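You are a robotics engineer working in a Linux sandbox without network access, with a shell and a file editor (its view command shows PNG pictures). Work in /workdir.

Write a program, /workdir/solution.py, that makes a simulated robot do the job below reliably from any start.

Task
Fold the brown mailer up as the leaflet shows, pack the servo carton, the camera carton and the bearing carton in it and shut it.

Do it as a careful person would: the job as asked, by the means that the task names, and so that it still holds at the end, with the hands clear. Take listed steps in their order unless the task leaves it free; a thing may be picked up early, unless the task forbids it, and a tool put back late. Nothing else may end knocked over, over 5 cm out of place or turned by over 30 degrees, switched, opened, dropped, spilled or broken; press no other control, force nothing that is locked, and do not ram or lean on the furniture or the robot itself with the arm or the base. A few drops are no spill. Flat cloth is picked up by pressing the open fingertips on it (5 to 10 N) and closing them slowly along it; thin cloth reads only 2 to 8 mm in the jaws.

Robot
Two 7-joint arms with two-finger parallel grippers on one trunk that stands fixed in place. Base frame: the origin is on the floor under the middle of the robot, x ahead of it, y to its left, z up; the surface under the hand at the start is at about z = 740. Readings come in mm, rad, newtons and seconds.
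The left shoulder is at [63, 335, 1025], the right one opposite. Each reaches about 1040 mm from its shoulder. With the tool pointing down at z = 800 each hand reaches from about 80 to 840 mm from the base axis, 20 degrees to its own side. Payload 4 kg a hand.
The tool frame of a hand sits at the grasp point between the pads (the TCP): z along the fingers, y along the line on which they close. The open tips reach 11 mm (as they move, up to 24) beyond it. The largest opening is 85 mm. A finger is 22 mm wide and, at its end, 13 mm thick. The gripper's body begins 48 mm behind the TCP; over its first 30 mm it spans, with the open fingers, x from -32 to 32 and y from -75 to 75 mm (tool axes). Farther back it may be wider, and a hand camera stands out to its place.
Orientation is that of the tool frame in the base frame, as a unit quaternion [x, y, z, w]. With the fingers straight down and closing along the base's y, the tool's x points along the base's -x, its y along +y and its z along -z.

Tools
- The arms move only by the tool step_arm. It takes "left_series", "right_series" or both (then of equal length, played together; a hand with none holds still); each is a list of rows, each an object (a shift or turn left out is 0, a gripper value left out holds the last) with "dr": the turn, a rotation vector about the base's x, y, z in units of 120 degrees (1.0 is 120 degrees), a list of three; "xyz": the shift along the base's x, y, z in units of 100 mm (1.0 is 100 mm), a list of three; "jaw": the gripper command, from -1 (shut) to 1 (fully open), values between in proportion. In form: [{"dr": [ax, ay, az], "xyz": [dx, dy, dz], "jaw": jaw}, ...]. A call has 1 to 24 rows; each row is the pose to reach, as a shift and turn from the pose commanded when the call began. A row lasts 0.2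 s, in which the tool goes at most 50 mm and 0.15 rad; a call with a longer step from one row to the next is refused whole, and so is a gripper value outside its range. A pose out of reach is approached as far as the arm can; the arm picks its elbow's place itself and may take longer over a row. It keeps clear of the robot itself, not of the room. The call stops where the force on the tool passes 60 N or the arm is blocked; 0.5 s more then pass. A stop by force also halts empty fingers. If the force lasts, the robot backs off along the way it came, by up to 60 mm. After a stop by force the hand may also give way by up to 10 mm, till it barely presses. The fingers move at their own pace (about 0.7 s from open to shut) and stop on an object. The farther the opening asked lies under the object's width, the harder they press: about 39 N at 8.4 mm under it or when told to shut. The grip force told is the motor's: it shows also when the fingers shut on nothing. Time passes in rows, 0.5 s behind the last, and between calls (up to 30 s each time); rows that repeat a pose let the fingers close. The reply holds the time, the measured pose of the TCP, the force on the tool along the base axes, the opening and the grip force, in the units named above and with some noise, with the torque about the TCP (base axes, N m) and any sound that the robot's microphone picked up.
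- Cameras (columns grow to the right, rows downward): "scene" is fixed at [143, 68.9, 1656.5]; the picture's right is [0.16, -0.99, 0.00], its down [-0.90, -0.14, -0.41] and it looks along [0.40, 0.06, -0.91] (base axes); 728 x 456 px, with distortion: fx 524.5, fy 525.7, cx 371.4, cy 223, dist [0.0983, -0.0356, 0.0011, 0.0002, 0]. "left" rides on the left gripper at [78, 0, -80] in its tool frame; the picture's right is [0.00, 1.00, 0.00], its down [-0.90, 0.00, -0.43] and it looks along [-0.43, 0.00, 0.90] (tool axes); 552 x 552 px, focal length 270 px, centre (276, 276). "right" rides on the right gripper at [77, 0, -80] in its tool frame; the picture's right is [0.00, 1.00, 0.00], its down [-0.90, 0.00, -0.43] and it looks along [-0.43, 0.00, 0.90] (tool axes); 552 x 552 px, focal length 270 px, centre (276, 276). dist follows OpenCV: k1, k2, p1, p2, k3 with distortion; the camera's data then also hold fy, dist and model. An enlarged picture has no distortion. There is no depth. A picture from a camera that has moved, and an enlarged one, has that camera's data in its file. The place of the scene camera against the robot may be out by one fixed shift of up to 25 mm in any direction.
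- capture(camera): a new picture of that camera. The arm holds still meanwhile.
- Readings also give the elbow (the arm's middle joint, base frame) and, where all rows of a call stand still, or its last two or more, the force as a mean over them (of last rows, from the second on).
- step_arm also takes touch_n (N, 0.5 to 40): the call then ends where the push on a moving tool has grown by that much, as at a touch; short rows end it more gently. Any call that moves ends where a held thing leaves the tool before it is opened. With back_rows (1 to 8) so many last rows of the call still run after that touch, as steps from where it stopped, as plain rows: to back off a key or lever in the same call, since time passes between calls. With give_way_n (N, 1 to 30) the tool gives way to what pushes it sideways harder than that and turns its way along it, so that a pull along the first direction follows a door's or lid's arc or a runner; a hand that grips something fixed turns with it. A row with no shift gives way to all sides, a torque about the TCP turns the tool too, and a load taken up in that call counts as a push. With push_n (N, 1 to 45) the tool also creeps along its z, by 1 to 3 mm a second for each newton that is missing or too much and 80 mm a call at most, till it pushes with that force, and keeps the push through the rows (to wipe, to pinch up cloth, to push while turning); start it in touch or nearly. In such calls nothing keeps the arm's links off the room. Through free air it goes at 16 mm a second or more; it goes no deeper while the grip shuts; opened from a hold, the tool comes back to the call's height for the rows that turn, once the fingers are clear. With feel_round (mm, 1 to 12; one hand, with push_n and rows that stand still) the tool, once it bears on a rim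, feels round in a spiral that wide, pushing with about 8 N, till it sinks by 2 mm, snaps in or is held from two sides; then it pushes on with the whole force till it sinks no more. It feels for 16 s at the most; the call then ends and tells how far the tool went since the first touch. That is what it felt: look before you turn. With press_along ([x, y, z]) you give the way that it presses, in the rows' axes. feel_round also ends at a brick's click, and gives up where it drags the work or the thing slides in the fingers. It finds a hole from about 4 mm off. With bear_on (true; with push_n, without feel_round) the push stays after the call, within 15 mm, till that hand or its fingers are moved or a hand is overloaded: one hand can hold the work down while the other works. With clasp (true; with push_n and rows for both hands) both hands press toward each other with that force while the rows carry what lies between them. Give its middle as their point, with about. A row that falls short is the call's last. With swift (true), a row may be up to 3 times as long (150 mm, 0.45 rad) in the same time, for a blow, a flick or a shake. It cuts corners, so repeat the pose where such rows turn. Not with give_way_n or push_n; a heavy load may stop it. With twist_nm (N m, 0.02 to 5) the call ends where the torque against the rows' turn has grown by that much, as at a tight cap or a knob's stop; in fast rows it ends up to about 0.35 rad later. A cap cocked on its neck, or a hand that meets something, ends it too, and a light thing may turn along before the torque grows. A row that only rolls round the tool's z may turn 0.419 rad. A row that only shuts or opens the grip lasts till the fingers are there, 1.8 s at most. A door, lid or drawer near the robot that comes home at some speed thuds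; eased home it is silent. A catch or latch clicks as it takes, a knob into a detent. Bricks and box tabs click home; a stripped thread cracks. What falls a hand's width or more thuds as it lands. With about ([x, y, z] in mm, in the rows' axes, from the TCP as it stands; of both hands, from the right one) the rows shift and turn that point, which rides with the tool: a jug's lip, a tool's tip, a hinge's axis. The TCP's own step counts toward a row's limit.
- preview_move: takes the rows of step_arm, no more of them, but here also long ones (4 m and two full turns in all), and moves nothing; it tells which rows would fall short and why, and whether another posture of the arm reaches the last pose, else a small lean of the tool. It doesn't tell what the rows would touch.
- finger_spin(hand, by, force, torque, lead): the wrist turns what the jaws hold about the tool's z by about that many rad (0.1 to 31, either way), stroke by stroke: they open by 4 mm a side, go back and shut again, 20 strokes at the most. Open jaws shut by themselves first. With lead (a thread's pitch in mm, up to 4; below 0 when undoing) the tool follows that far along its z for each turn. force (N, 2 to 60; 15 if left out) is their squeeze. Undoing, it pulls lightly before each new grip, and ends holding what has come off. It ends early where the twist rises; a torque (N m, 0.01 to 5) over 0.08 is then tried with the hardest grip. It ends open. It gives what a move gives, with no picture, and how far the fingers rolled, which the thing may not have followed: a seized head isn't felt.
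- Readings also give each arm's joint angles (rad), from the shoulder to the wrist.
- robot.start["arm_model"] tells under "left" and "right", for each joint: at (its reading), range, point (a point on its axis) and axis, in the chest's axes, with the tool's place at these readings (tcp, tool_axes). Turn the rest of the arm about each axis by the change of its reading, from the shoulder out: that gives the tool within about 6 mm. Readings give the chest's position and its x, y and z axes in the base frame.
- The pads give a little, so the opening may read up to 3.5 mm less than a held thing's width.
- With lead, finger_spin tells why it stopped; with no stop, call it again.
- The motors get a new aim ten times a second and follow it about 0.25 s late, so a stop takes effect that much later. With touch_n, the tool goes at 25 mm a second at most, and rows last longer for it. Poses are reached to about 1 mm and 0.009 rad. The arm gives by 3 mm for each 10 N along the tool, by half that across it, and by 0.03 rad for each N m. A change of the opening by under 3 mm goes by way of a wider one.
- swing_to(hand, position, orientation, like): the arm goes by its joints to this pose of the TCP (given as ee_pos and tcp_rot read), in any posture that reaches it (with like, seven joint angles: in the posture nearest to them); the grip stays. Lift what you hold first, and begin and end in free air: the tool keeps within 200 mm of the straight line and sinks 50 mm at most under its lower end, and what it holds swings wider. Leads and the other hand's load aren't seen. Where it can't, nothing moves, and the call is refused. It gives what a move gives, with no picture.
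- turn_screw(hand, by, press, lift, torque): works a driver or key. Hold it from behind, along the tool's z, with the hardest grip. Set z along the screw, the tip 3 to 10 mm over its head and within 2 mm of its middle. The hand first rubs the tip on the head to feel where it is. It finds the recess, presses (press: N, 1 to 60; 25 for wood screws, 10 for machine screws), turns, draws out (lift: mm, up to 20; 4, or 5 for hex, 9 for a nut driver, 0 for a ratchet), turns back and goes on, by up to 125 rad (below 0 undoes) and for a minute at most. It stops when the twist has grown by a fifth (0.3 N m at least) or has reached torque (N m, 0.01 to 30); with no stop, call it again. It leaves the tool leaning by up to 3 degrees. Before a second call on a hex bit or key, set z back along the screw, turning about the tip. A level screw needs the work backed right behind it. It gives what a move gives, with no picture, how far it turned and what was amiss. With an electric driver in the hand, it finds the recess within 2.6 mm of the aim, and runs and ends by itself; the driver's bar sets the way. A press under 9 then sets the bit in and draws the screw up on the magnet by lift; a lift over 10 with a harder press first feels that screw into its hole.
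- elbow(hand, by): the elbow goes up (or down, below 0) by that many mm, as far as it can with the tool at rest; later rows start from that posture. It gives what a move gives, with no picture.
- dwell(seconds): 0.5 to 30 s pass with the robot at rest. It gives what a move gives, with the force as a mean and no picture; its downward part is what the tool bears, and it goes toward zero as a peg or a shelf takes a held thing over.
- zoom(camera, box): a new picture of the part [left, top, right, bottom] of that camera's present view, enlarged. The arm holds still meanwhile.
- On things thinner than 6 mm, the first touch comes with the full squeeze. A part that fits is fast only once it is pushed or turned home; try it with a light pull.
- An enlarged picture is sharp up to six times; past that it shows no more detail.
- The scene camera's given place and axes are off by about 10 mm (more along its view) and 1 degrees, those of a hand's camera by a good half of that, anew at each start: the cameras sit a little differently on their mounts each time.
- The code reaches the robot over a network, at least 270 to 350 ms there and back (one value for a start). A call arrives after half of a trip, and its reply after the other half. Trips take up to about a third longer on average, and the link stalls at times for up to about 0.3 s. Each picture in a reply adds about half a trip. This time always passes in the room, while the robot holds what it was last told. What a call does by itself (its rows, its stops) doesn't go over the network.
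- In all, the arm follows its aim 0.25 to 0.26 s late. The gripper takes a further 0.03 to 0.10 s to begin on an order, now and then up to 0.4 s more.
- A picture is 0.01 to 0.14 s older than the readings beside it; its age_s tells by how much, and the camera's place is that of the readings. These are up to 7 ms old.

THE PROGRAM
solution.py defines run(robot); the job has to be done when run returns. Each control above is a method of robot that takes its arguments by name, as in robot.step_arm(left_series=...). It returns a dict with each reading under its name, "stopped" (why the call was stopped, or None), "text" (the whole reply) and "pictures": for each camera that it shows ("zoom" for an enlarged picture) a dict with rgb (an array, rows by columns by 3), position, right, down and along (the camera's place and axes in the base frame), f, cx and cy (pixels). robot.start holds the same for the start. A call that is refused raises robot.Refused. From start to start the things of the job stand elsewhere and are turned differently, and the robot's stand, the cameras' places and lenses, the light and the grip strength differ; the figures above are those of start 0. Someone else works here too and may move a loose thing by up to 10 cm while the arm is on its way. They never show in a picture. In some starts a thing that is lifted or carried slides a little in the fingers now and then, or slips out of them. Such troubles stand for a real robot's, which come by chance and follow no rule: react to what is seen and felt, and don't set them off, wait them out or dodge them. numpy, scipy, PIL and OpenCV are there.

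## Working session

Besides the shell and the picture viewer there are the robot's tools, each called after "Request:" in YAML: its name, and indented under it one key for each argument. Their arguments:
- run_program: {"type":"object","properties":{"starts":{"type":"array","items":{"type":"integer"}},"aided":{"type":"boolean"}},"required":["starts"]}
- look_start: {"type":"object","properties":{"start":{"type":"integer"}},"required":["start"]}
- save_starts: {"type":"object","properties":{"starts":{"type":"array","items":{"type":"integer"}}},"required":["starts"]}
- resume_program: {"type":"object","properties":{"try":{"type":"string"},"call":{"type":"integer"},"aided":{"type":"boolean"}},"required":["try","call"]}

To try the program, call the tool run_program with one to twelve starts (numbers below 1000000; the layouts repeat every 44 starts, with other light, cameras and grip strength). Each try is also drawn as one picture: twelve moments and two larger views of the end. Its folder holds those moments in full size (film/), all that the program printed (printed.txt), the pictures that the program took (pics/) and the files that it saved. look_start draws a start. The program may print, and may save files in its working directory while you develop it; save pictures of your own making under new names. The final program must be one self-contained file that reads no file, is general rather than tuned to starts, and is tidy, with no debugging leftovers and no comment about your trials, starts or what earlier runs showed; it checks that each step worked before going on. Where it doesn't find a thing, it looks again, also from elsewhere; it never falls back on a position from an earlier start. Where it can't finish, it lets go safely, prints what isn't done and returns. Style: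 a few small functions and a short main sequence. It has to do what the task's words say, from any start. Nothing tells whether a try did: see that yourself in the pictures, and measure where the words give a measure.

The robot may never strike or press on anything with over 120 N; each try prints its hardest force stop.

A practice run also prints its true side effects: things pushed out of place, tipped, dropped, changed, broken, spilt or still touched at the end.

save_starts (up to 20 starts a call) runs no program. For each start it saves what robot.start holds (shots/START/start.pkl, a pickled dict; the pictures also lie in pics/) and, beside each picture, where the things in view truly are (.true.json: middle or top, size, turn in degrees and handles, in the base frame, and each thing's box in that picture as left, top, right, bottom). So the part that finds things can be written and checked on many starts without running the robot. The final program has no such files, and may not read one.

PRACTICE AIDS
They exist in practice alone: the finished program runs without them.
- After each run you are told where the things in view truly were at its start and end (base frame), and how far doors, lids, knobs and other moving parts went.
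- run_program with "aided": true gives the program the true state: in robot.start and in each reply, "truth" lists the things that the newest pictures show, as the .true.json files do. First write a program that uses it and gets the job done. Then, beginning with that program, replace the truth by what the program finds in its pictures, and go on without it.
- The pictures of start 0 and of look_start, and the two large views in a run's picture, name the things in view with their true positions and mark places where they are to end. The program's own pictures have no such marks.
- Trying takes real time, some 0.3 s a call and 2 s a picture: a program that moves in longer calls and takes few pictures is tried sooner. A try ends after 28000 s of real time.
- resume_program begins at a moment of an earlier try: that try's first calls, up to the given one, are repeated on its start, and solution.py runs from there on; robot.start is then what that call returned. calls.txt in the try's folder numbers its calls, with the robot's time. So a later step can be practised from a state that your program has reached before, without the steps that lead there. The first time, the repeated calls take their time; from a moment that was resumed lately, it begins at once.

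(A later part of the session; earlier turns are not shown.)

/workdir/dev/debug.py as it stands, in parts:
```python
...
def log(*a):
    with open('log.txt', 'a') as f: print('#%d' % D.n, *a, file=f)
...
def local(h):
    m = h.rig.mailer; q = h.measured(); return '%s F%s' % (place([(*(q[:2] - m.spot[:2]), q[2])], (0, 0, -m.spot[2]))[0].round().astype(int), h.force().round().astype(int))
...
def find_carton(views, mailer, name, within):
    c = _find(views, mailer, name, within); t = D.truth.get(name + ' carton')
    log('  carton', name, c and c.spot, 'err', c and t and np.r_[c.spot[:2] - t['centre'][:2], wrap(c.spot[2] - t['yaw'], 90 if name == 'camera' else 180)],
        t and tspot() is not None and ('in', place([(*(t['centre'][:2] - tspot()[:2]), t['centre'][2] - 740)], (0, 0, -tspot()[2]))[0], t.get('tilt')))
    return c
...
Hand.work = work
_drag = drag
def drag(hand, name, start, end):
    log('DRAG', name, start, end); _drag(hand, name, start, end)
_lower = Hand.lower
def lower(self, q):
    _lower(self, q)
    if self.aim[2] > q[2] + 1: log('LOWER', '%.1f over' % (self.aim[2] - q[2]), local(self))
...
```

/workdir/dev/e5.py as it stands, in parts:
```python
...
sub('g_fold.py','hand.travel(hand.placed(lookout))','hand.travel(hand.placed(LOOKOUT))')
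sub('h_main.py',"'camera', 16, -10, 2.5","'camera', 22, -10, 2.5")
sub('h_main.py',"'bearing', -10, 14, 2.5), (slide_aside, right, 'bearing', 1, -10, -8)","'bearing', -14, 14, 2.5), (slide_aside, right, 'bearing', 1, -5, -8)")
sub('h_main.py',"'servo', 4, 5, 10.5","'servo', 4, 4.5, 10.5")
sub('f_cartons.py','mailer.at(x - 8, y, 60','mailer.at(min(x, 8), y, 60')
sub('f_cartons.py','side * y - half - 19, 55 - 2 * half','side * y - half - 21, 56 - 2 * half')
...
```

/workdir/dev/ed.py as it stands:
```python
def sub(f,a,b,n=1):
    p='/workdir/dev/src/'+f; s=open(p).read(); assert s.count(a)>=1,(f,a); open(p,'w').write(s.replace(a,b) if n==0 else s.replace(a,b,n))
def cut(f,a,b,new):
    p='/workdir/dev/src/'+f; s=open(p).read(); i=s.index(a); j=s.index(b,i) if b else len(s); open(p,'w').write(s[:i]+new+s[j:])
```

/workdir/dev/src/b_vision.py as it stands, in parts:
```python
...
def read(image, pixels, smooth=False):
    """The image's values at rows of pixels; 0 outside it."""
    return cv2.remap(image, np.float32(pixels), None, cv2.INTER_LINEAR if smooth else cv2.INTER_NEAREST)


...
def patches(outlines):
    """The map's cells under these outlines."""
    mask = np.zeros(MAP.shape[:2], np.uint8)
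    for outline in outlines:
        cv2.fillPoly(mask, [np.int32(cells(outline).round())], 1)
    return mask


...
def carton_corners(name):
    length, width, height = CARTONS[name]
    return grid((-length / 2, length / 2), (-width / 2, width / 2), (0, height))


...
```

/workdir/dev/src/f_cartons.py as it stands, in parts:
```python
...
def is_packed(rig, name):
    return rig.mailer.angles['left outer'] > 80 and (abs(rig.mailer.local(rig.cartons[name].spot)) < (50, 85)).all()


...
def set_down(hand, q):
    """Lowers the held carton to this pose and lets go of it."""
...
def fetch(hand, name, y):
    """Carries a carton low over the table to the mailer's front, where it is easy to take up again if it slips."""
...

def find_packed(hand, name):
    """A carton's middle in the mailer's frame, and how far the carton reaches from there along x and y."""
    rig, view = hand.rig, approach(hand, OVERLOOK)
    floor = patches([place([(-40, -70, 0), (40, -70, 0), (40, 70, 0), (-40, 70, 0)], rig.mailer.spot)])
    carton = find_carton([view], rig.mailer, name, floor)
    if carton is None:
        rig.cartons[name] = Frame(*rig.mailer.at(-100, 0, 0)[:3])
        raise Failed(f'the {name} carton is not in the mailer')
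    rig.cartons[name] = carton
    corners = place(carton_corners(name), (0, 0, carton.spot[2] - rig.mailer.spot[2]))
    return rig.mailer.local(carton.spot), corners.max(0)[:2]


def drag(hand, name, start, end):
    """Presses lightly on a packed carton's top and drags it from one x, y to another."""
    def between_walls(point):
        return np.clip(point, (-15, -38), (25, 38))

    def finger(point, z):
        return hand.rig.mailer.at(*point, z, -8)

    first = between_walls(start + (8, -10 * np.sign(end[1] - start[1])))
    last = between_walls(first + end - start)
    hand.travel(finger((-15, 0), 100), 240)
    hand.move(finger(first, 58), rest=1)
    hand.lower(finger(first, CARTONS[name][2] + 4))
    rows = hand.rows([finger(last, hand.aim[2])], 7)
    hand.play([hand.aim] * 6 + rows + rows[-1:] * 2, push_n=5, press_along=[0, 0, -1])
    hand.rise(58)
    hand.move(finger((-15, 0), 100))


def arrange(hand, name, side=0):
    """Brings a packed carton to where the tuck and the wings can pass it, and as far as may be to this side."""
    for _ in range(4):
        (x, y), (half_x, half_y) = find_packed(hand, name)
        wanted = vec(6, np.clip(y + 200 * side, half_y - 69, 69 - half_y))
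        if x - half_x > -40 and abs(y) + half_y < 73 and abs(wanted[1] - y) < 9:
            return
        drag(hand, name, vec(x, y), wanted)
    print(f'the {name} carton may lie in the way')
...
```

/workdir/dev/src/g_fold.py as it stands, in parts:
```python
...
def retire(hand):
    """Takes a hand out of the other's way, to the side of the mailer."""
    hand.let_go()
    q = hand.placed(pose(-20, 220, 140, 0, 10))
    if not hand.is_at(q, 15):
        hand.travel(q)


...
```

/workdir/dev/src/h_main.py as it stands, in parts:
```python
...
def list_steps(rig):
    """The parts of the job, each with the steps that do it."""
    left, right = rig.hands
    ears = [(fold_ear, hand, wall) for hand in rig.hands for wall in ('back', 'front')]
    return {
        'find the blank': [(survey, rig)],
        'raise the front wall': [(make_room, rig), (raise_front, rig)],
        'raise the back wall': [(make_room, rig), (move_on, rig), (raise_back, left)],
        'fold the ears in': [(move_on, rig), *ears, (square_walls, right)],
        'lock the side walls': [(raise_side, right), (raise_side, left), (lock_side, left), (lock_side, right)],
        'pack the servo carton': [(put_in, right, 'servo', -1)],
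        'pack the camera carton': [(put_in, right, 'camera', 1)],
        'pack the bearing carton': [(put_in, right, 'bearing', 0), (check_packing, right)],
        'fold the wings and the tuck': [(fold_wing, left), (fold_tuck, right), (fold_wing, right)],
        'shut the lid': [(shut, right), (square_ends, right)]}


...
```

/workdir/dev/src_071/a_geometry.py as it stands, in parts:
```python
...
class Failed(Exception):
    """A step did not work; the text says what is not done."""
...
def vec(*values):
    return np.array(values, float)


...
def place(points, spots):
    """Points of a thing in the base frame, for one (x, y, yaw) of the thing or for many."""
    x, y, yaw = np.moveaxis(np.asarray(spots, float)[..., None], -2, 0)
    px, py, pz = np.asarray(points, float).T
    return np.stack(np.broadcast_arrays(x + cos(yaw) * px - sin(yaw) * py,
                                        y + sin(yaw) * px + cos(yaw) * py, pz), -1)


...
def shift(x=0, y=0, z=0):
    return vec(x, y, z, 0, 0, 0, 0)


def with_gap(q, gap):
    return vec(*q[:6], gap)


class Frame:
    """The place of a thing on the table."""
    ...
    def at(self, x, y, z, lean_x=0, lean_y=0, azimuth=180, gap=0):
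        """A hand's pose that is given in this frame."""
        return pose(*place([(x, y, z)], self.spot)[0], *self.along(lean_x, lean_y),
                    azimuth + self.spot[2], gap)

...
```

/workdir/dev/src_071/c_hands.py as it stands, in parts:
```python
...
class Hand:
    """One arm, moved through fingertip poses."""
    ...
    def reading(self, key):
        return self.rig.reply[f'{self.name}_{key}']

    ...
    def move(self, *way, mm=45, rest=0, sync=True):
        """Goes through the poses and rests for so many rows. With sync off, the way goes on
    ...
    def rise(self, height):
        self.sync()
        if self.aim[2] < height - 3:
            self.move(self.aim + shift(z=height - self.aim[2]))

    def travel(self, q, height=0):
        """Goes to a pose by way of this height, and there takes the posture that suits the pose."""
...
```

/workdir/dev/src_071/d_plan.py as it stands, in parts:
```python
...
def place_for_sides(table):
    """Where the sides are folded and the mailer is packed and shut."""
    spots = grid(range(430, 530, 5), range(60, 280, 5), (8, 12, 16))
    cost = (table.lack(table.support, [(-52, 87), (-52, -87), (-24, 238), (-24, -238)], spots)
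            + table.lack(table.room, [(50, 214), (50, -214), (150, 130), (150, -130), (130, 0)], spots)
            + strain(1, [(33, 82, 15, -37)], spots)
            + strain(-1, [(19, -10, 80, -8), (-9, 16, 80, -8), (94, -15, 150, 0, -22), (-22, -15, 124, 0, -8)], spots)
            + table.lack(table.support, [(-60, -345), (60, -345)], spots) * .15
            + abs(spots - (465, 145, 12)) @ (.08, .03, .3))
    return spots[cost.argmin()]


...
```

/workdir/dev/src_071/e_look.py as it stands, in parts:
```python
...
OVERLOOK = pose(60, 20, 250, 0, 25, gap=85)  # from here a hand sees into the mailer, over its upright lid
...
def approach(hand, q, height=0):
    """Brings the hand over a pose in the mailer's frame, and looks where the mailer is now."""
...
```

View /workdir/dev/s.png

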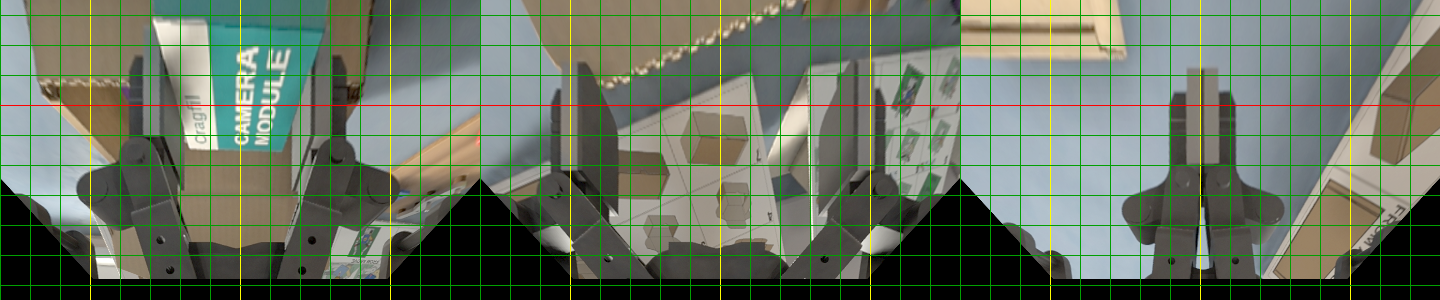

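```bash
cd /workdir/dev; cat > /tmp/e.py <<'EOF'
from ed import *
cut('f_cartons.py', 'def find_packed(', None, '''def find_packed(hand, name):
    """A carton's x and y in the mailer's frame, and how far the carton reaches from there along both."""
    rig, view = hand.rig, approach(hand, OVERLOOK)
    floor = patches([place([(-40, -70, 0), (40, -70, 0), (40, 70, 0), (-40, 70, 0)], rig.mailer.spot)])
    carton = find_carton([view], rig.mailer, name, floor)
    if carton is None:
        rig.cartons[name] = Frame(*rig.mailer.at(-100, 0, 0)[:3])
        raise Failed(f'the {name} carton is not in the mailer')
    rig.cartons[name] = carton
    corners = place(carton_corners(name), (0, 0, carton.spot[2] - rig.mailer.spot[2]))
    return *rig.mailer.local(carton.spot), *corners.max(0)[:2]


def pull_back(hand, x, y, half_y):
    """Closes the fingers on a carton that lies in the tuck's way, and slides it toward the back wall."""
    mailer, y = hand.rig.mailer, np.clip(y, -14, 14)
    over = mailer.at(max(x, -24), y, 0, -8, gap=min(2 * half_y + 14, 75))
    hand.travel(over + shift(z=100), 240)
    hand.move(over + shift(z=50), mm=20)
    hand.lower(over + shift(z=6))
    hand.move(with_gap(hand.aim, 28), rest=3, sync=False)
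    hand.move(mailer.at(10, y, hand.aim[2], -8, gap=28), mm=8, sync=False)
    hand.move(with_gap(hand.aim, hand.reading('opening') + 5), rest=2, sync=False)
    hand.rise(40)
    hand.move(mailer.at(-15, 0, 100, -8, gap=hand.aim[6]))


def put_in(hand, name, y, z, lean=0):
    """Lets a carton go this high in the mailer, where the fingers clear the walls and its neighbours."""
    mailer, entry = hand.rig.mailer, np.clip(y, -14, 14)
    retire(hand.other)
    if not is_packed(hand.rig, name):
        fetch(hand, name, entry)
        hand.move(*[mailer.at(8, entry, height, -14, gap=hand.aim[6]) for height in (85, 65)], mm=25)
        set_down(hand, mailer.at(15, y, hand.taken_at[2] + z, -14, lean))
        hand.move(mailer.at(-15, 0, 100, -14, gap=hand.aim[6]))
    for tries_left in (2, 1, 0):
        x, y, half_x, half_y = find_packed(hand, name)
        if x - half_x > -38 or not tries_left:
            return
        pull_back(hand, x, y, half_y)


def slide_aside(hand, name, side):
    """Pushes a packed carton along the floor till it lies near a side wall, which the wing must still pass."""
    def finger(y, z):
        return hand.rig.mailer.at(x, side * y, z, -12)

    clear = hand.rig.mailer.at(-15, 0, 100, -12)
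    for tries_left in (3, 2, 1, 0):
        x, y, _, half = find_packed(hand, name)
        if side * y + half > 65 or not tries_left:
            return
        start, end = side * y - half - 19, 56 - 2 * half
        hand.travel(clear, 240)
        hand.move(finger(start, 40), rest=1)
        hand.lower(finger(start, 9))
        hand.move(finger(end, hand.aim[2]), mm=8, rest=1)
        hand.move(finger(end - 3, hand.aim[2]), finger(end - 3, 40), clear)


''')
cut('h_main.py', "        'pack the servo carton'", "        'fold the wings", '''        'pack the servo carton': [(put_in, right, 'servo', -12, 2.5), (slide_aside, right, 'servo', -1)],
        'pack the camera carton': [(put_in, right, 'camera', 36, 16.5, -15), (slide_aside, right, 'camera', 1)],
        'pack the bearing carton': [(put_in, right, 'bearing', -2, 19.5)],
''')
sub('d_plan.py', '[(19, -10, 80, -8), (-9, 16, 80, -8), ', '[(19, -10, 80, -8), (-9, 16, 80, -8), ')
EOF
PYTHONPATH=. python3 /tmp/e.py
python3 - <<'EOF'
s=open('debug.py').read()
a=s.index('_drag = drag'); b=s.index('_lower = Hand.lower')
s=s[:a]+'''_pull = pull_back
def pull_back(hand, *a):
    log('PULL', vec(*a)); _pull(hand, *a)
'''+s[b:]
open('debug.py','w').write(s)
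EOF
sed -n 60,125p sim.py
```

```text
        q=solve(ARMS[hand],np.array(position),Rotation.from_quat(orientation).as_matrix(),np.array(like)); q0=s.q[hand]
        dev=max(np.linalg.norm(ARMS[hand].fk(q0+u*(q-q0))[0]-(ARMS[hand].fk(q0)[0]*(1-u)+u*np.array(position))) for u in np.linspace(0,1,7))
        r=s.rec.setdefault(s.key,{}); r['swing']=min(r.get('swing',0),-dev); r['like']=min(r.get('like',0),-np.degrees(abs(q-like).max())); s.trace.append((s.key,hand,'SWING',round(dev),np.degrees(q0).round(),np.degrees(q).round(),np.round(position)))
        s.q[hand]=q; s.note(hand,0); s.t+=3; return s.reply()
    def elbow(s,hand,by):
        arm=ARMS[hand]; q=s.q[hand]; x,T,P,_=arm.fk(q); z=P[3][2]+by
        for _ in range(30):
            e=z-arm.fk(q)[2][3][2]
            if abs(e)<3: break
            n=np.linalg.svd(arm.jac(q)[2])[2][-1]; g=(arm.fk(q+1e-3*n)[2][3][2]-arm.fk(q)[2][3][2])/1e-3
            q=arm.step(q+n*np.clip(e/g,-.1,.1),x,T,it=2)
        s.q[hand]=q; s.note(hand,0); s.trace.append((s.key,hand,'ELBOW',round(by),np.degrees(q).round())); s.t+=2; return s.reply()
    def dwell(s,seconds): s.t+=seconds; return s.reply()
def layouts():
    if not os.path.exists('dev/layouts.pk'):
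        from v1 import start
        out=[]
        for n in range(44):
            s,T=start(n); M=T['brown mailer']; cams={k:Camera() for k in s['pictures']}
            views=[View(p,cams[k]) for k,p in s['pictures'].items()]
            m=Mailer(*M['centre'][:2],wrap(M['yaw']+90)); fit(views,m,list(cams.values()),(24,20,14,14,8,8,4,3,3)); learn_casts(views,m)
            out.append(dict(start={k:v for k,v in s.items() if k!='pictures'},spot=m.spot,mat=mat_seen(views,m),cart={nm:(*T[nm+' carton']['centre'][:2],T[nm+' carton']['yaw']) for nm in CARTONS}))
        pickle.dump(out,open('dev/layouts.pk','wb'))
    return pickle.load(open('dev/layouts.pk','rb'))
Rig.view=lambda s,c:None
def look(rig,views,*a): pass
def confirm(hand,crease,usual,*a,**k): hand.rig.mailer.angles[crease]=usual
def seek_carton(*a): pass
def find_carton(views,m,name,w):
    k=getattr(m,"k",0); m.k=k+1
    return Frame(*m.at(*[(-20,-10),(21,-10),(21,-46),(-24,23),(-9,23),(-9,50),(-15,5),(4,5)][min(k,7)],0)[:2],m.spot[2])
Hand.check_grip=lambda s:None
def survey(rig):
    for hand in rig.hands: hand.swing(home(hand))
    for hand in rig.hands: views_around(hand)
    rig.mailer=Mailer(*rig.L['spot']); rig.table=Table(*rig.L['mat']); rig.cartons={k:Frame(*v) for k,v in rig.L['cart'].items()}
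Hand.is_free=lambda s:True
if os.path.exists('dev/sim_patch.py'): exec(open('dev/sim_patch.py').read())
def dry(n,first=0,last=99):
    L=LAY[n]; robot=Fake(L['start']); rig=Rig(robot); rig.L=L; robot.rig=rig
    for k,(step,*args) in enumerate(sum(list_steps(rig).values(),[])[:last]):
        robot.key='%d %s'%(k,step.__name__[:11])
        if 0<k<first:
            if k==6: rig.mailer.spot=rig.table.sides_place
            continue
        try: step(*args)
        except Failed as e: robot.rec.setdefault(robot.key,{})['FAIL']=-1; robot.why=str(e)
    return robot.rec,robot.t,rig.table.sides_place,robot.trace
LIM={'j1':15,'j2':15,'j3':15,'j4':4,'j5':15,'j6':12,'j7':15,'sing':20,'elbow':200,'short':-2,'arms':8,'hands':0,'swing':-25,'like':-10,'FAIL':0}
LAY=layouts()
if __name__=='__main__':
    a=(sys.argv[1] if len(sys.argv)>1 else '0:99').split(':'); ns=[int(v) for v in sys.argv[2:]] or range(44)
    with mp.Pool() as p: res=p.starmap(dry,[(n,int(a[0]),int(a[1])) for n in ns])
    pickle.dump(dict(zip(ns,res)),open('dev/sim.pk','wb'))
    for key in res[0][0]:
        if key.startswith('0 ') and int(a[0]): continue
        out=[]
        for k in sorted({k for r in res for k in r[0].get(key,{})}):
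            bad=sorted((round(r[0][key][k]),n) for n,r in zip(ns,res) if r[0].get(key,{}).get(k,1e9)<LIM[k.lstrip('LR') if k!='FAIL' else k])
            if bad: out.append('%s(%d) %s'%(k,len(bad),' '.join('%d@%d'%b for b in bad[:3])))
        print(key,'|',' | '.join(out))
    print('time',np.mean([r[1] for r in res]).round())
```

```bash
cd /workdir; ls; ls dev dev/src; wc -l dev/src/*.py; cat dev/mk
```

```text
__pycache__
dev
pics
runs
shots
solution.py
start0
dev:
J
L
base.py
blank.png
col.py
debug.py
e1.py
e2.py
e3.py
e4.py
e5.py
e6.py
e7.py
e8.py
e9.py
ed.py
final_071.py
k1.py
k2.py
k3.py
k4.py
k5.py
k6.py
k7.py
k8.py
k9.py
kin.py
lay.py
layouts.pk
leaf.png
lg
lib0.py
lib1.py
mk
o1.py
o10.py
o11.py
o12.py
o13.py
o14.py
o2.py
o3.py
o4.py
o5.py
o6.py
o7.py
o8.py
o9.py
outl.py
ov.py
p
pp.py
rect.png
rect.py
s.png
sheet.py
sheet0.png
sheet1.png
sheet2.png
sheet3.png
sim.pk
sim.py
src
src_054
src_057
src_058
src_060
src_067
src_069
src_071
steps.py
steps_050.py
summ.py
t_survey.py
tr.py
util.py
v1.py
v10.py
v11.py
v2.py
v3.py
v4.py
v5.py
v6.py
v7.py
v8.py
v9.py
x_back.py
x_drop.py
x_lock.py
x_peek.py
x_short.py
x_shut.py
x_swing.py

dev/src:
a_geometry.py
b_vision.py
c_hands.py
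d_plan.py
e_look.py
f_cartons.py
g_fold.py
h_main.py
  183 dev/src/a_geometry.py
  267 dev/src/b_vision.py
  246 dev/src/c_hands.py
  124 dev/src/d_plan.py
  104 dev/src/e_look.py
  178 dev/src/f_cartons.py
  364 dev/src/g_fold.py
   76 dev/src/h_main.py
 1542 total
#!/usr/bin/env python3
"""mk final | mk [first[:last]] [from=RUN] [fail=N]"""
import sys,glob,pickle,zlib,base64,os,time
os.chdir('/workdir')
src=''.join(open(f).read() for f in sorted(glob.glob('dev/src/*.py')))
args=sys.argv[1:]
if args!=['final']:
    o=dict(a.split('=') for a in args if '=' in a); r=([a for a in args if '=' not in a] or ['0:'])[0].split(':')+['']
    first=int(r[0] or 0); resume=None
    if 'from' in o:
        d=glob.glob('runs/'+o['from']+'*')[0]; n,s=pickle.loads(zlib.decompress(open(d+'/state%02d.pk'%first,'rb').read()))
        resume=(n,base64.b64encode(zlib.compress(pickle.dumps(s))).decode()); print('resume',os.path.basename(d),'call',n)
    src+='\nFIRST, LAST, MAXFAIL = %d, %s, %s\nRESUME = %r\n'%(first,r[1] or None,o.get('fail',3),resume)+open('dev/debug.py').read()
    if 'extra' in o: src+=open(o['extra']).read()
open('solution.py','w').write(src); compile(src,'solution.py','exec'); print(len(src.split('\n')),'lines',time.strftime('%H:%M'))
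```

```bash
cd /workdir/dev/src; cat a_geometry.py b_vision.py
```

```text
"""Folds the mailer, packs the three cartons into it and shuts it.

Lengths are in mm and angles in degrees; heights count from the table top. The mailer's own
frame lies in the middle of its floor, with x toward the lid and y to the left.
"""
import contextlib
import itertools
import re

import cv2
import numpy as np
from scipy.spatial.transform import Rotation

TABLE = np.array([0, 0, 740.0])
SIDE = {'left': 1, 'right': -1}


class Failed(Exception):
    """A step did not work; the text says what is not done."""


# ---------------------------------------------------------------- geometry

def vec(*values):
    return np.array(values, float)


def unit(vector):
    return vector / np.linalg.norm(vector)


def sin(angle):
    return np.sin(np.radians(angle))


def cos(angle):
    return np.cos(np.radians(angle))


def wrap(angle, period=360):
    return (angle + period / 2) % period - period / 2


def turn(rotation_vector):
    return cv2.Rodrigues(np.radians(vec(*rotation_vector)))[0]


def grid(*axes):
    return np.stack(np.meshgrid(*axes, indexing='ij'), -1).reshape(-1, len(axes)).astype(float)


def place(points, spots):
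    """Points of a thing in the base frame, for one (x, y, yaw) of the thing or for many."""
    x, y, yaw = np.moveaxis(np.asarray(spots, float)[..., None], -2, 0)
    px, py, pz = np.asarray(points, float).T
    return np.stack(np.broadcast_arrays(x + cos(yaw) * px - sin(yaw) * py,
                                        y + sin(yaw) * px + cos(yaw) * py, pz), -1)


def pose(x, y, z, lean_x=0, lean_y=0, azimuth=180, gap=0):
    """A hand's pose: where its fingertips are, the way the tool's back leans, the side its
    camera is on, and the opening of the fingers."""
    return vec(x, y, z, lean_x, lean_y, azimuth, gap)


def shift(x=0, y=0, z=0):
    return vec(x, y, z, 0, 0, 0, 0)


def with_gap(q, gap):
    return vec(*q[:6], gap)


class Frame:
    """The place of a thing on the table."""

    def __init__(self, x, y, yaw):
        self.spot = vec(x, y, yaw)

    def along(self, x, y):
        return place([(x, y, 0)], (0, 0, self.spot[2]))[0, :2]

    def at(self, x, y, z, lean_x=0, lean_y=0, azimuth=180, gap=0):
        """A hand's pose that is given in this frame."""
        return pose(*place([(x, y, z)], self.spot)[0], *self.along(lean_x, lean_y),
                    azimuth + self.spot[2], gap)

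    def local(self, spot):
        """The x and y of a place in this frame."""
        return place([(*(spot - self.spot)[:2], 0)], (0, 0, -self.spot[2]))[0, :2]

    def near(self, spot, mm, degrees):
        error = self.spot - spot
        return np.hypot(*error[:2]) < mm and abs(wrap(error[2])) < degrees


# ---------------------------------------------------------------- the mailer

def list_panels():
    """name: (the panel it hangs on, the way it points, how far out its crease is, outline)"""
    def scaled(points, sx, sy):
        return [(sx * x, sy * y) for x, y in points]

    def across(points):
        return points + scaled(points[::-1], 1, -1)

    def lengthwise(points):
        return points + scaled(points[::-1], -1, 1)

    panels = {
        'floor': (None, (0, 0), 0, across([(-51.2, 87.2), (51.2, 87.2)])),
        'front': ('floor', (-1, 0), 51.2, across(
            [(-51.2, 84.6), (-111.8, 84.6), (-111.8, 11.3), (-106, 9.5), (-101.5, 3)])),
        'back': ('floor', (1, 0), 51.2, across([(51.2, 84.6), (111.7, 84.6)])),
        'lid': ('back', (1, 0), 111.7, across([(111.7, 77.7), (211.4, 77.7)])),
        'tuck': ('lid', (1, 0), 211.4, across(
            [(211.4, 72.8), (244, 72.8), (252.5, 70.7), (259.7, 65.7), (264, 59.5), (266, 51)]))}
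    ear = [(54.5, 84.6), (55.5, 129), (58.4, 131.4), (94, 131.4), (108.4, 106.8), (109.8, 84.6)]
    wing = [(115, 77.7), (115.5, 84), (119.7, 95.5), (124.9, 103.1), (132.3, 111), (143.1, 120),
            (155.5, 128.8), (187, 128.8), (206, 77.7)]
    for side, s in SIDE.items():
        for name, parent, crease, outline in (
                ('front ear', 'front', 84.6, scaled(ear, -1, 1)),
                ('back ear', 'back', 84.6, ear),
                ('wing', 'lid', 77.7, wing),
                ('outer', 'floor', 87.2, lengthwise([(52.6, 87.2), (52.6, 147.8)])),
                ('ridge', side + ' outer', 147.8, lengthwise([(48.7, 147.8), (48.7, 153.2)])),
                ('inner', side + ' ridge', 153.2,
                 lengthwise([(48.5, 153.2), (45.5, 212), (10, 212), (8, 214.5)]))):
            panels[f'{side} {name}'] = (parent, (0, s), crease, scaled(outline, 1, s))
    return panels


def rim_of(outline, spacing=7):
    """Points along an outline, each with the direction that points out of it."""
    corners = np.c_[outline, np.ones(len(outline))]
    up = (0, 0, np.sign(cv2.contourArea(np.float32(outline), oriented=True)))
    points, outward = [], []
    for a, b in zip(corners, np.roll(corners, -1, 0)):
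        length = np.linalg.norm(b - a)
        count = int(length / spacing)
        points += [a + (b - a) * (k + .5) / count for k in range(count)]
        outward += [np.cross(b - a, up) / length] * count
    return np.array(points), np.array(outward)


PANELS = list_panels()
RIMS = {name: rim_of(panel[3]) for name, panel in PANELS.items()}
CREASES = list(PANELS)[1:]


class Mailer(Frame):
    """The mailer's place and the angles of its creases, as last seen and as expected."""

    def __init__(self, x, y, yaw, angles=None):
        super().__init__(x, y, yaw)
        self.angles = dict.fromkeys(CREASES, 0.0) | (angles or {})
        self.expected = dict.fromkeys(CREASES, (0, .3))

    def expect(self, angles, doubt):
        self.angles.update(angles)
        self.expected.update({name: (angle, doubt) for name, angle in angles.items()})

    def hinged(self):
        """The turn and shift of each panel from where it lies in the flat blank."""
        moves = {'floor': (np.eye(3), np.zeros(3))}
        for name in CREASES:
            parent, (dx, dy), crease, _ = PANELS[name]
            fold, hinge = turn(vec(dy, -dx, 0) * self.angles[name]), vec(dx * crease, dy * crease, 1)
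            turned, shifted = moves[parent]
            moves[name] = turned @ fold, shifted + turned @ (hinge - fold @ hinge)
        return moves

    def outlines(self):
        return [place(np.c_[PANELS[name][3], np.ones(len(PANELS[name][3]))] @ turned.T + shifted, self.spot)
                for name, (turned, shifted) in self.hinged().items()]

    def rim(self, out=0.0, up=0.0):
        """The edge points of all panels in the mailer's frame, moved out of and off each panel."""
        return np.vstack([(RIMS[name][0] + out * RIMS[name][1] + (0, 0, up)) @ turned.T + shifted
                          for name, (turned, shifted) in self.hinged().items()])


# ---------------------------------------------------------------- seeing

CARD, MAT = 1, -1


class Camera:
    """What is learnt about a camera: the shift and turn of its mount, the shift of its arm's
    readings, and its colour cast."""
    DOUBT = [4, 4, 8, .5, .5, .5, 1.5, 1.5, 1.5]

    def __init__(self):
        self.error, self.cast = np.zeros(9), 0.0


class View:
    """A picture, with its pixels sorted into brown card, blue mat and all else."""

    def __init__(self, picture, camera):
        self.picture, self.camera = picture, camera
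        self.axes = np.array([picture['right'], picture['down'], picture['along']])
        self.rgb = cv2.GaussianBlur(np.float32(picture['rgb']), (0, 0), .7) + 4
        self.warmth = self.rgb[..., 0] - self.rgb[..., 2]
        self.sort_pixels()

    def sort_pixels(self):
        red, green, blue = np.moveaxis(np.log(self.rgb), 2, 0)
        self.tint, self.greenness = red - blue - self.camera.cast, green - (red + blue) / 2
        plain = (abs(self.greenness - .04) < .12) & (self.rgb.max(2) > 30)
        warm = self.tint > np.where(self.rgb[..., 0] > 250, .1, .2)
        self.kind = np.float32(CARD * (plain & warm & (self.tint < 1.2))
                               + MAT * (plain & (self.tint < -.1) & (self.tint > -.8)))

    def local(self, points):
        mount, twist, arm = self.camera.error.reshape(3, 3)
        return (points + (TABLE + arm - self.picture['position'])) @ (turn(twist) @ self.axes).T + mount

    def project(self, points):
        picture, local = self.picture, self.local(points)
        x, y = np.moveaxis(local[..., :2] / np.maximum(local[..., 2:], 10), -1, 0)
        if 'dist' in picture:
            k1, k2, p1, p2, k3 = picture['dist']
            r2 = np.minimum(x * x + y * y, 1.5)
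            gain = 1 + r2 * (k1 + r2 * (k2 + r2 * k3))
            x, y = (x * gain + 2 * p1 * x * y + p2 * (r2 + 2 * x * x),
                    y * gain + 2 * p2 * x * y + p1 * (r2 + 2 * y * y))
        return np.stack([picture['cx'] + picture['f'] * x,
                         picture['cy'] + picture.get('fy', picture['f']) * y], -1) - .5

    def ground(self):
        """Where the line of sight through each pixel meets the table."""
        picture, (rows, columns) = self.picture, np.indices(self.kind.shape)
        rays = np.dstack([columns - picture['cx'], rows - picture['cy'], 0 * rows + picture['f']]) @ self.axes
        eye = picture['position'] - TABLE
        return eye - rays * eye[2] / np.minimum(rays[..., 2:], -1)

    def cover(self, outlines):
        """The pixels that these outlines fill."""
        mask = np.zeros(self.kind.shape, np.uint8)
        for outline in outlines:
            if self.local(outline)[:, 2].min() > 10:
                cv2.fillPoly(mask, [np.int32(self.project(outline) * 16)], 1, shift=4)
        return mask


def read(image, pixels, smooth=False):
    """The image's values at rows of pixels; 0 outside it."""
    return cv2.remap(image, np.float32(pixels), None, cv2.INTER_LINEAR if smooth else cv2.INTER_NEAREST)


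def search(views, mailer, spots):
    """Of these places, the one where most of the mailer's edges have card inside and mat outside."""
    inner, outer, scores = mailer.rim(-10)[::6], mailer.rim(14)[::6], []
    for some in np.array_split(spots, len(spots) // 4000 + 1):
        pairs = [read(view.kind, view.project(place(inner, some)))
                 - read(view.kind, view.project(place(outer, some))) for view in views]
        scores.append((np.hstack(pairs) == CARD - MAT).sum(1))
    return spots[np.hstack(scores).argmax()]


def match_edges(view, mailer, reach):
    """Looks for the step from card to mat near each point of the mailer's expected silhouette.
    Gives the points found, the way out at each, where the step lies that way and how sure it is,
    and the share of the points in sight that were found."""
    points, beside, above = (place(mailer.rim(*by), mailer.spot) for by in ((0, 0), (1, 0), (0, 1)))
    pixels = view.project(points)
    tangent = view.project(points + np.cross(above - points, beside - points)) - pixels
    way = tangent[:, ::-1] * (1, -1) / (np.linalg.norm(tangent, axis=1, keepdims=True) + 1e-9)
    mask = np.float32(view.cover(mailer.outlines()))
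    way *= np.diff(read(mask, pixels[:, None] + vec(3, -3)[:, None] * way[:, None]))
    line = pixels[:, None] + np.arange(-reach - 3, reach + 4)[:, None] * way[:, None]
    kind, warmth = (np.lib.stride_tricks.sliding_window_view(values, 7, 1)
                    for values in (read(view.kind, line), read(view.warmth, line, True)))
    step = (kind[..., 0] == CARD) & (kind[..., 6] == MAT)
    strength = step * (warmth[..., :3].sum(2) - warmth[..., 4:].sum(2))
    best = (strength * np.exp(-np.linspace(-1, 1, 2 * reach + 1) ** 2 / 2)).argmax(1)
    found = np.flatnonzero(strength.max(1) > 40)
    profile = warmth[found, best[found]]
    card_share = ((profile - profile[:, 6:]) / (profile[:, :1] - profile[:, 6:])).clip(0, 1)
    thickness = abs(((view.project(above) - pixels) * way).sum(1))[found]
    offset = best[found] - reach - 3.5 + card_share.sum(1) - thickness
    noise = np.hypot(.5, .5 * view.picture['f'] / view.local(points[found])[:, 2])
    in_sight = way.any(1) & (kind[:, reach, [0, 6]] != 0).all(1)
    return found, way[found], (pixels[found] * way[found]).sum(1) + offset, noise, in_sight.sum()


def fit(views, mailer, cameras=(), reaches=(14, 14, 8, 8, 4, 3, 3)):
    """Moves and bends the mailer, and corrects these cameras, till its edges match the views.
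    Gives the share of the visible edges that match, and how far off its place may be."""
    def put(values):
        mailer.spot = values[:3]
        mailer.angles = dict(zip(CREASES, values[3:]))
        for camera, error in zip(cameras, values[3 + len(CREASES):].reshape(-1, 9)):
            camera.error = error

    def misses(values):
        put(values)
        points = place(mailer.rim(), mailer.spot)
        return np.hstack([((view.project(points[found]) * way).sum(1) - seen) / noise
                          for view, (found, way, seen, noise, _) in zip(views, matches)])

    usual, leeway = np.transpose(list(mailer.expected.values()))
    errors = [camera.error for camera in cameras]
    values = np.hstack([mailer.spot, list(mailer.angles.values()), *errors])
    expected = np.hstack([mailer.spot, usual, *errors])
    doubt = np.hstack([5, 5, 2, leeway, Camera.DOUBT * len(cameras)])
    for reach in reaches:
        matches = [match_edges(view, mailer, reach) for view in views]
        miss = misses(values)
        slopes = np.stack([(misses(values + nudge) - miss) / .01 for nudge in .01 * np.eye(len(values))], 1)
        weighted = slopes.T / (1 + (3 * miss / reach) ** 2)
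        spread = np.linalg.inv(weighted @ slopes + np.diag(doubt ** -2))
        values = values - spread @ (weighted @ miss + (values - expected) / doubt ** 2)
        put(values)
    matched = (abs(miss) < 2.5).sum() / max(sum(match[4] for match in matches), 30)
    return matched, np.sqrt(np.diag(spread)[:3] @ (1, 1, 4))


def likeliest_angle(views, mailer, table, crease, usual):
    """The angle of this crease at which the mailer covers the most card and the least mat, on the table."""
    def evidence(view):
        square = np.ones((7, 7), np.uint8)
        on_table = read(table.support, cells(view.ground())) > 15
        return cv2.erode(view.kind, square).clip(0, 1) * on_table + cv2.dilate(view.kind, square).clip(-1, 0)

    def overlap(angle):
        outlines = Mailer(*mailer.spot, mailer.angles | {crease: angle}).outlines()
        return sum((image * view.cover(outlines)).sum() for view, image in zip(views, images)) - 5 * abs(angle - usual)

    images = list(map(evidence, views))
    return max(range(usual % 5, usual + 15, 5), key=overlap)


def learn_casts(views, mailer):
    """Sets each camera's colour cast from the tints of the blank and of the mat around it."""
    inner, outer = (place(mailer.rim(out), mailer.spot) for out in (-10, 14))
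    for camera in {view.camera for view in views}:
        tints = np.hstack([read(view.tint, view.project(np.stack([inner, outer])))
                           for view in views if view.camera is camera])
        card, mat = tints[:, (tints[0] > .1) & (tints[1] < .1) & (tints[1] != 0)]
        if len(mat) > 30:
            camera.cast += (np.median(card) + 2 * np.median(mat)) / 3
    for view in views:
        view.sort_pixels()


# ---------------------------------------------------------------- the table and the cartons

CELL = 5
MAP_X, MAP_Y = np.arange(100, 950, CELL), np.arange(-450, 700, CELL)
MAP = grid(MAP_X, MAP_Y, [0]).reshape(len(MAP_X), len(MAP_Y), 3)
CARTONS = {'camera': (46, 46, 16), 'bearing': (50, 36, 16), 'servo': (56, 42, 21)}


def cells(points):
    return (points[..., 1::-1] - (MAP_Y[0], MAP_X[0])) / CELL


def patches(outlines):
    """The map's cells under these outlines."""
    mask = np.zeros(MAP.shape[:2], np.uint8)
    for outline in outlines:
        cv2.fillPoly(mask, [np.int32(cells(outline).round())], 1)
    return mask


def filled(mask, size):
    """The mask with its holes and bays of less than so many cells filled."""
    return cv2.morphologyEx(np.uint8(mask), cv2.MORPH_CLOSE, np.ones((size, size), np.uint8))


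def depth_in(mask):
    """How far each cell lies inside the mask; below 0 outside it."""
    inside, outside = (cv2.distanceTransform(np.uint8(part), cv2.DIST_L2, 5) for part in (mask > 0, mask == 0))
    return (inside - outside) * CELL


def distance_to(spot):
    return np.linalg.norm(MAP[..., :2] - spot[:2], axis=2)


def mat_seen(views, mailer):
    """The cells where the mat is bare or lies under the mailer, and the mat's front edge."""
    square = np.ones((5, 5), np.uint8)
    bare = np.max([cv2.morphologyEx(np.uint8(read(view.kind, view.project(MAP)) == MAT), cv2.MORPH_OPEN, square)
                   for view in views], 0)
    _, parts = cv2.connectedComponents(filled(bare | patches(mailer.outlines()), 5))
    mat = parts == parts.flat[distance_to(mailer.spot).argmin()]
    front = MAP_X[((mat & bare).sum(1) > 30).argmax()]
    return mat & (MAP[..., 0] >= front), front


def carton_pixels(view, mailer, name):
    """1 where the view shows this carton's colour, 0.5 for white, -1 for the mat, the mailer and
    the other cartons, and a little less than 0 for all else."""
    tint, greenness, red = view.tint, view.greenness, view.rgb[..., 0]
    over_mailer = cv2.dilate(view.cover(mailer.outlines()), np.ones((5, 5))) > 0
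    floor = view.project(place(grid(range(-40, 41, 5), range(-70, 71, 5), [0]), mailer.spot)[None])
    floor_tint, floor_red = np.median(read(tint, floor)), np.median(read(red, floor))
    card = over_mailer & (view.kind == CARD)
    dark = view.rgb.max(2) < np.where(over_mailer & (tint < 0), 22, 35)
    bright = red > min(1.3 * np.median(red[view.kind == MAT]), 250)
    orange = tint > np.select([bright, over_mailer], [.25, max(floor_tint, 0) + .7], .7)
    colours = {'camera': (greenness > .14) & (tint < -.15), 'servo': (greenness < -.14) & (tint < .1),
               'bearing': (abs(greenness - .15) < .3) & orange & ~card}
    other = (view.kind == MAT) | np.any(list(colours.values()), 0)
    contrast = abs(tint - floor_tint) * over_mailer * (floor_tint > .2)
    label = (contrast > .25) & (red > 1.2 * floor_red)
    return np.float32(np.select([dark, filled(colours[name], 5) > 0, other, label, card & (contrast < .15), bright & ~card],
                                [-.01, 1, -1, .5, -1, .5], -.1))


def carton_corners(name):
    length, width, height = CARTONS[name]
    return grid((-length / 2, length / 2), (-width / 2, width / 2), (0, height))


def find_carton(views, mailer, name, likely):
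    """The place of a carton, or None; likely is a map of where its middle may lie."""
    images = [carton_pixels(view, mailer, name) for view in views]
    tops = np.array([read(image, view.project(MAP + (0, 0, CARTONS[name][2])))
                     for view, image in zip(views, images)])
    seen = np.maximum((tops != 0).sum(0), 1)
    colour, ground = (np.float32((tops == value).sum(0) / seen) for value in (1, -1))
    middle, large = (cv2.boxFilter(3 * colour - .5 * ground, -1, (n, n), normalize=False) for n in (15, 23))
    island = (cv2.blur(colour, (7, 7)) - (large - middle) / 304 - .4) * likely
    if island.max() < .15:
        return None

    def overlap(spot):
        total = 0
        for view, image in zip(views, images):
            corners = view.project(place(carton_corners(name), spot)) * 2
            (left, top), (right, bottom) = np.int32(corners.min(0) - 2), np.int32(corners.max(0) + 3)
            if max(right - left, bottom - top) < 600:
                mask = np.zeros((bottom - top, right - left), np.uint8)
                cv2.fillConvexPoly(mask, cv2.convexHull(np.int32((corners - (left, top)) * 16)), 1, shift=4)
                part = cv2.warpAffine(image, np.float32([[2, 0, -left], [0, 2, -top]]), mask.shape[::-1])
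                total += (part * mask).sum()
        return total

    spot = MAP.reshape(-1, 3)[island.argmax()]
    spot = max(spot + grid((-8, 0, 8), (-8, 0, 8), range(0, 180, 15)), key=overlap)
    for size in (4, 3, 2, 1.5, 1, .5):
        spot = max(spot + size * grid((0, -1, 1), (0, -1, 1), (0, -1.5, 1.5)), key=overlap)
    return Frame(*spot)
```

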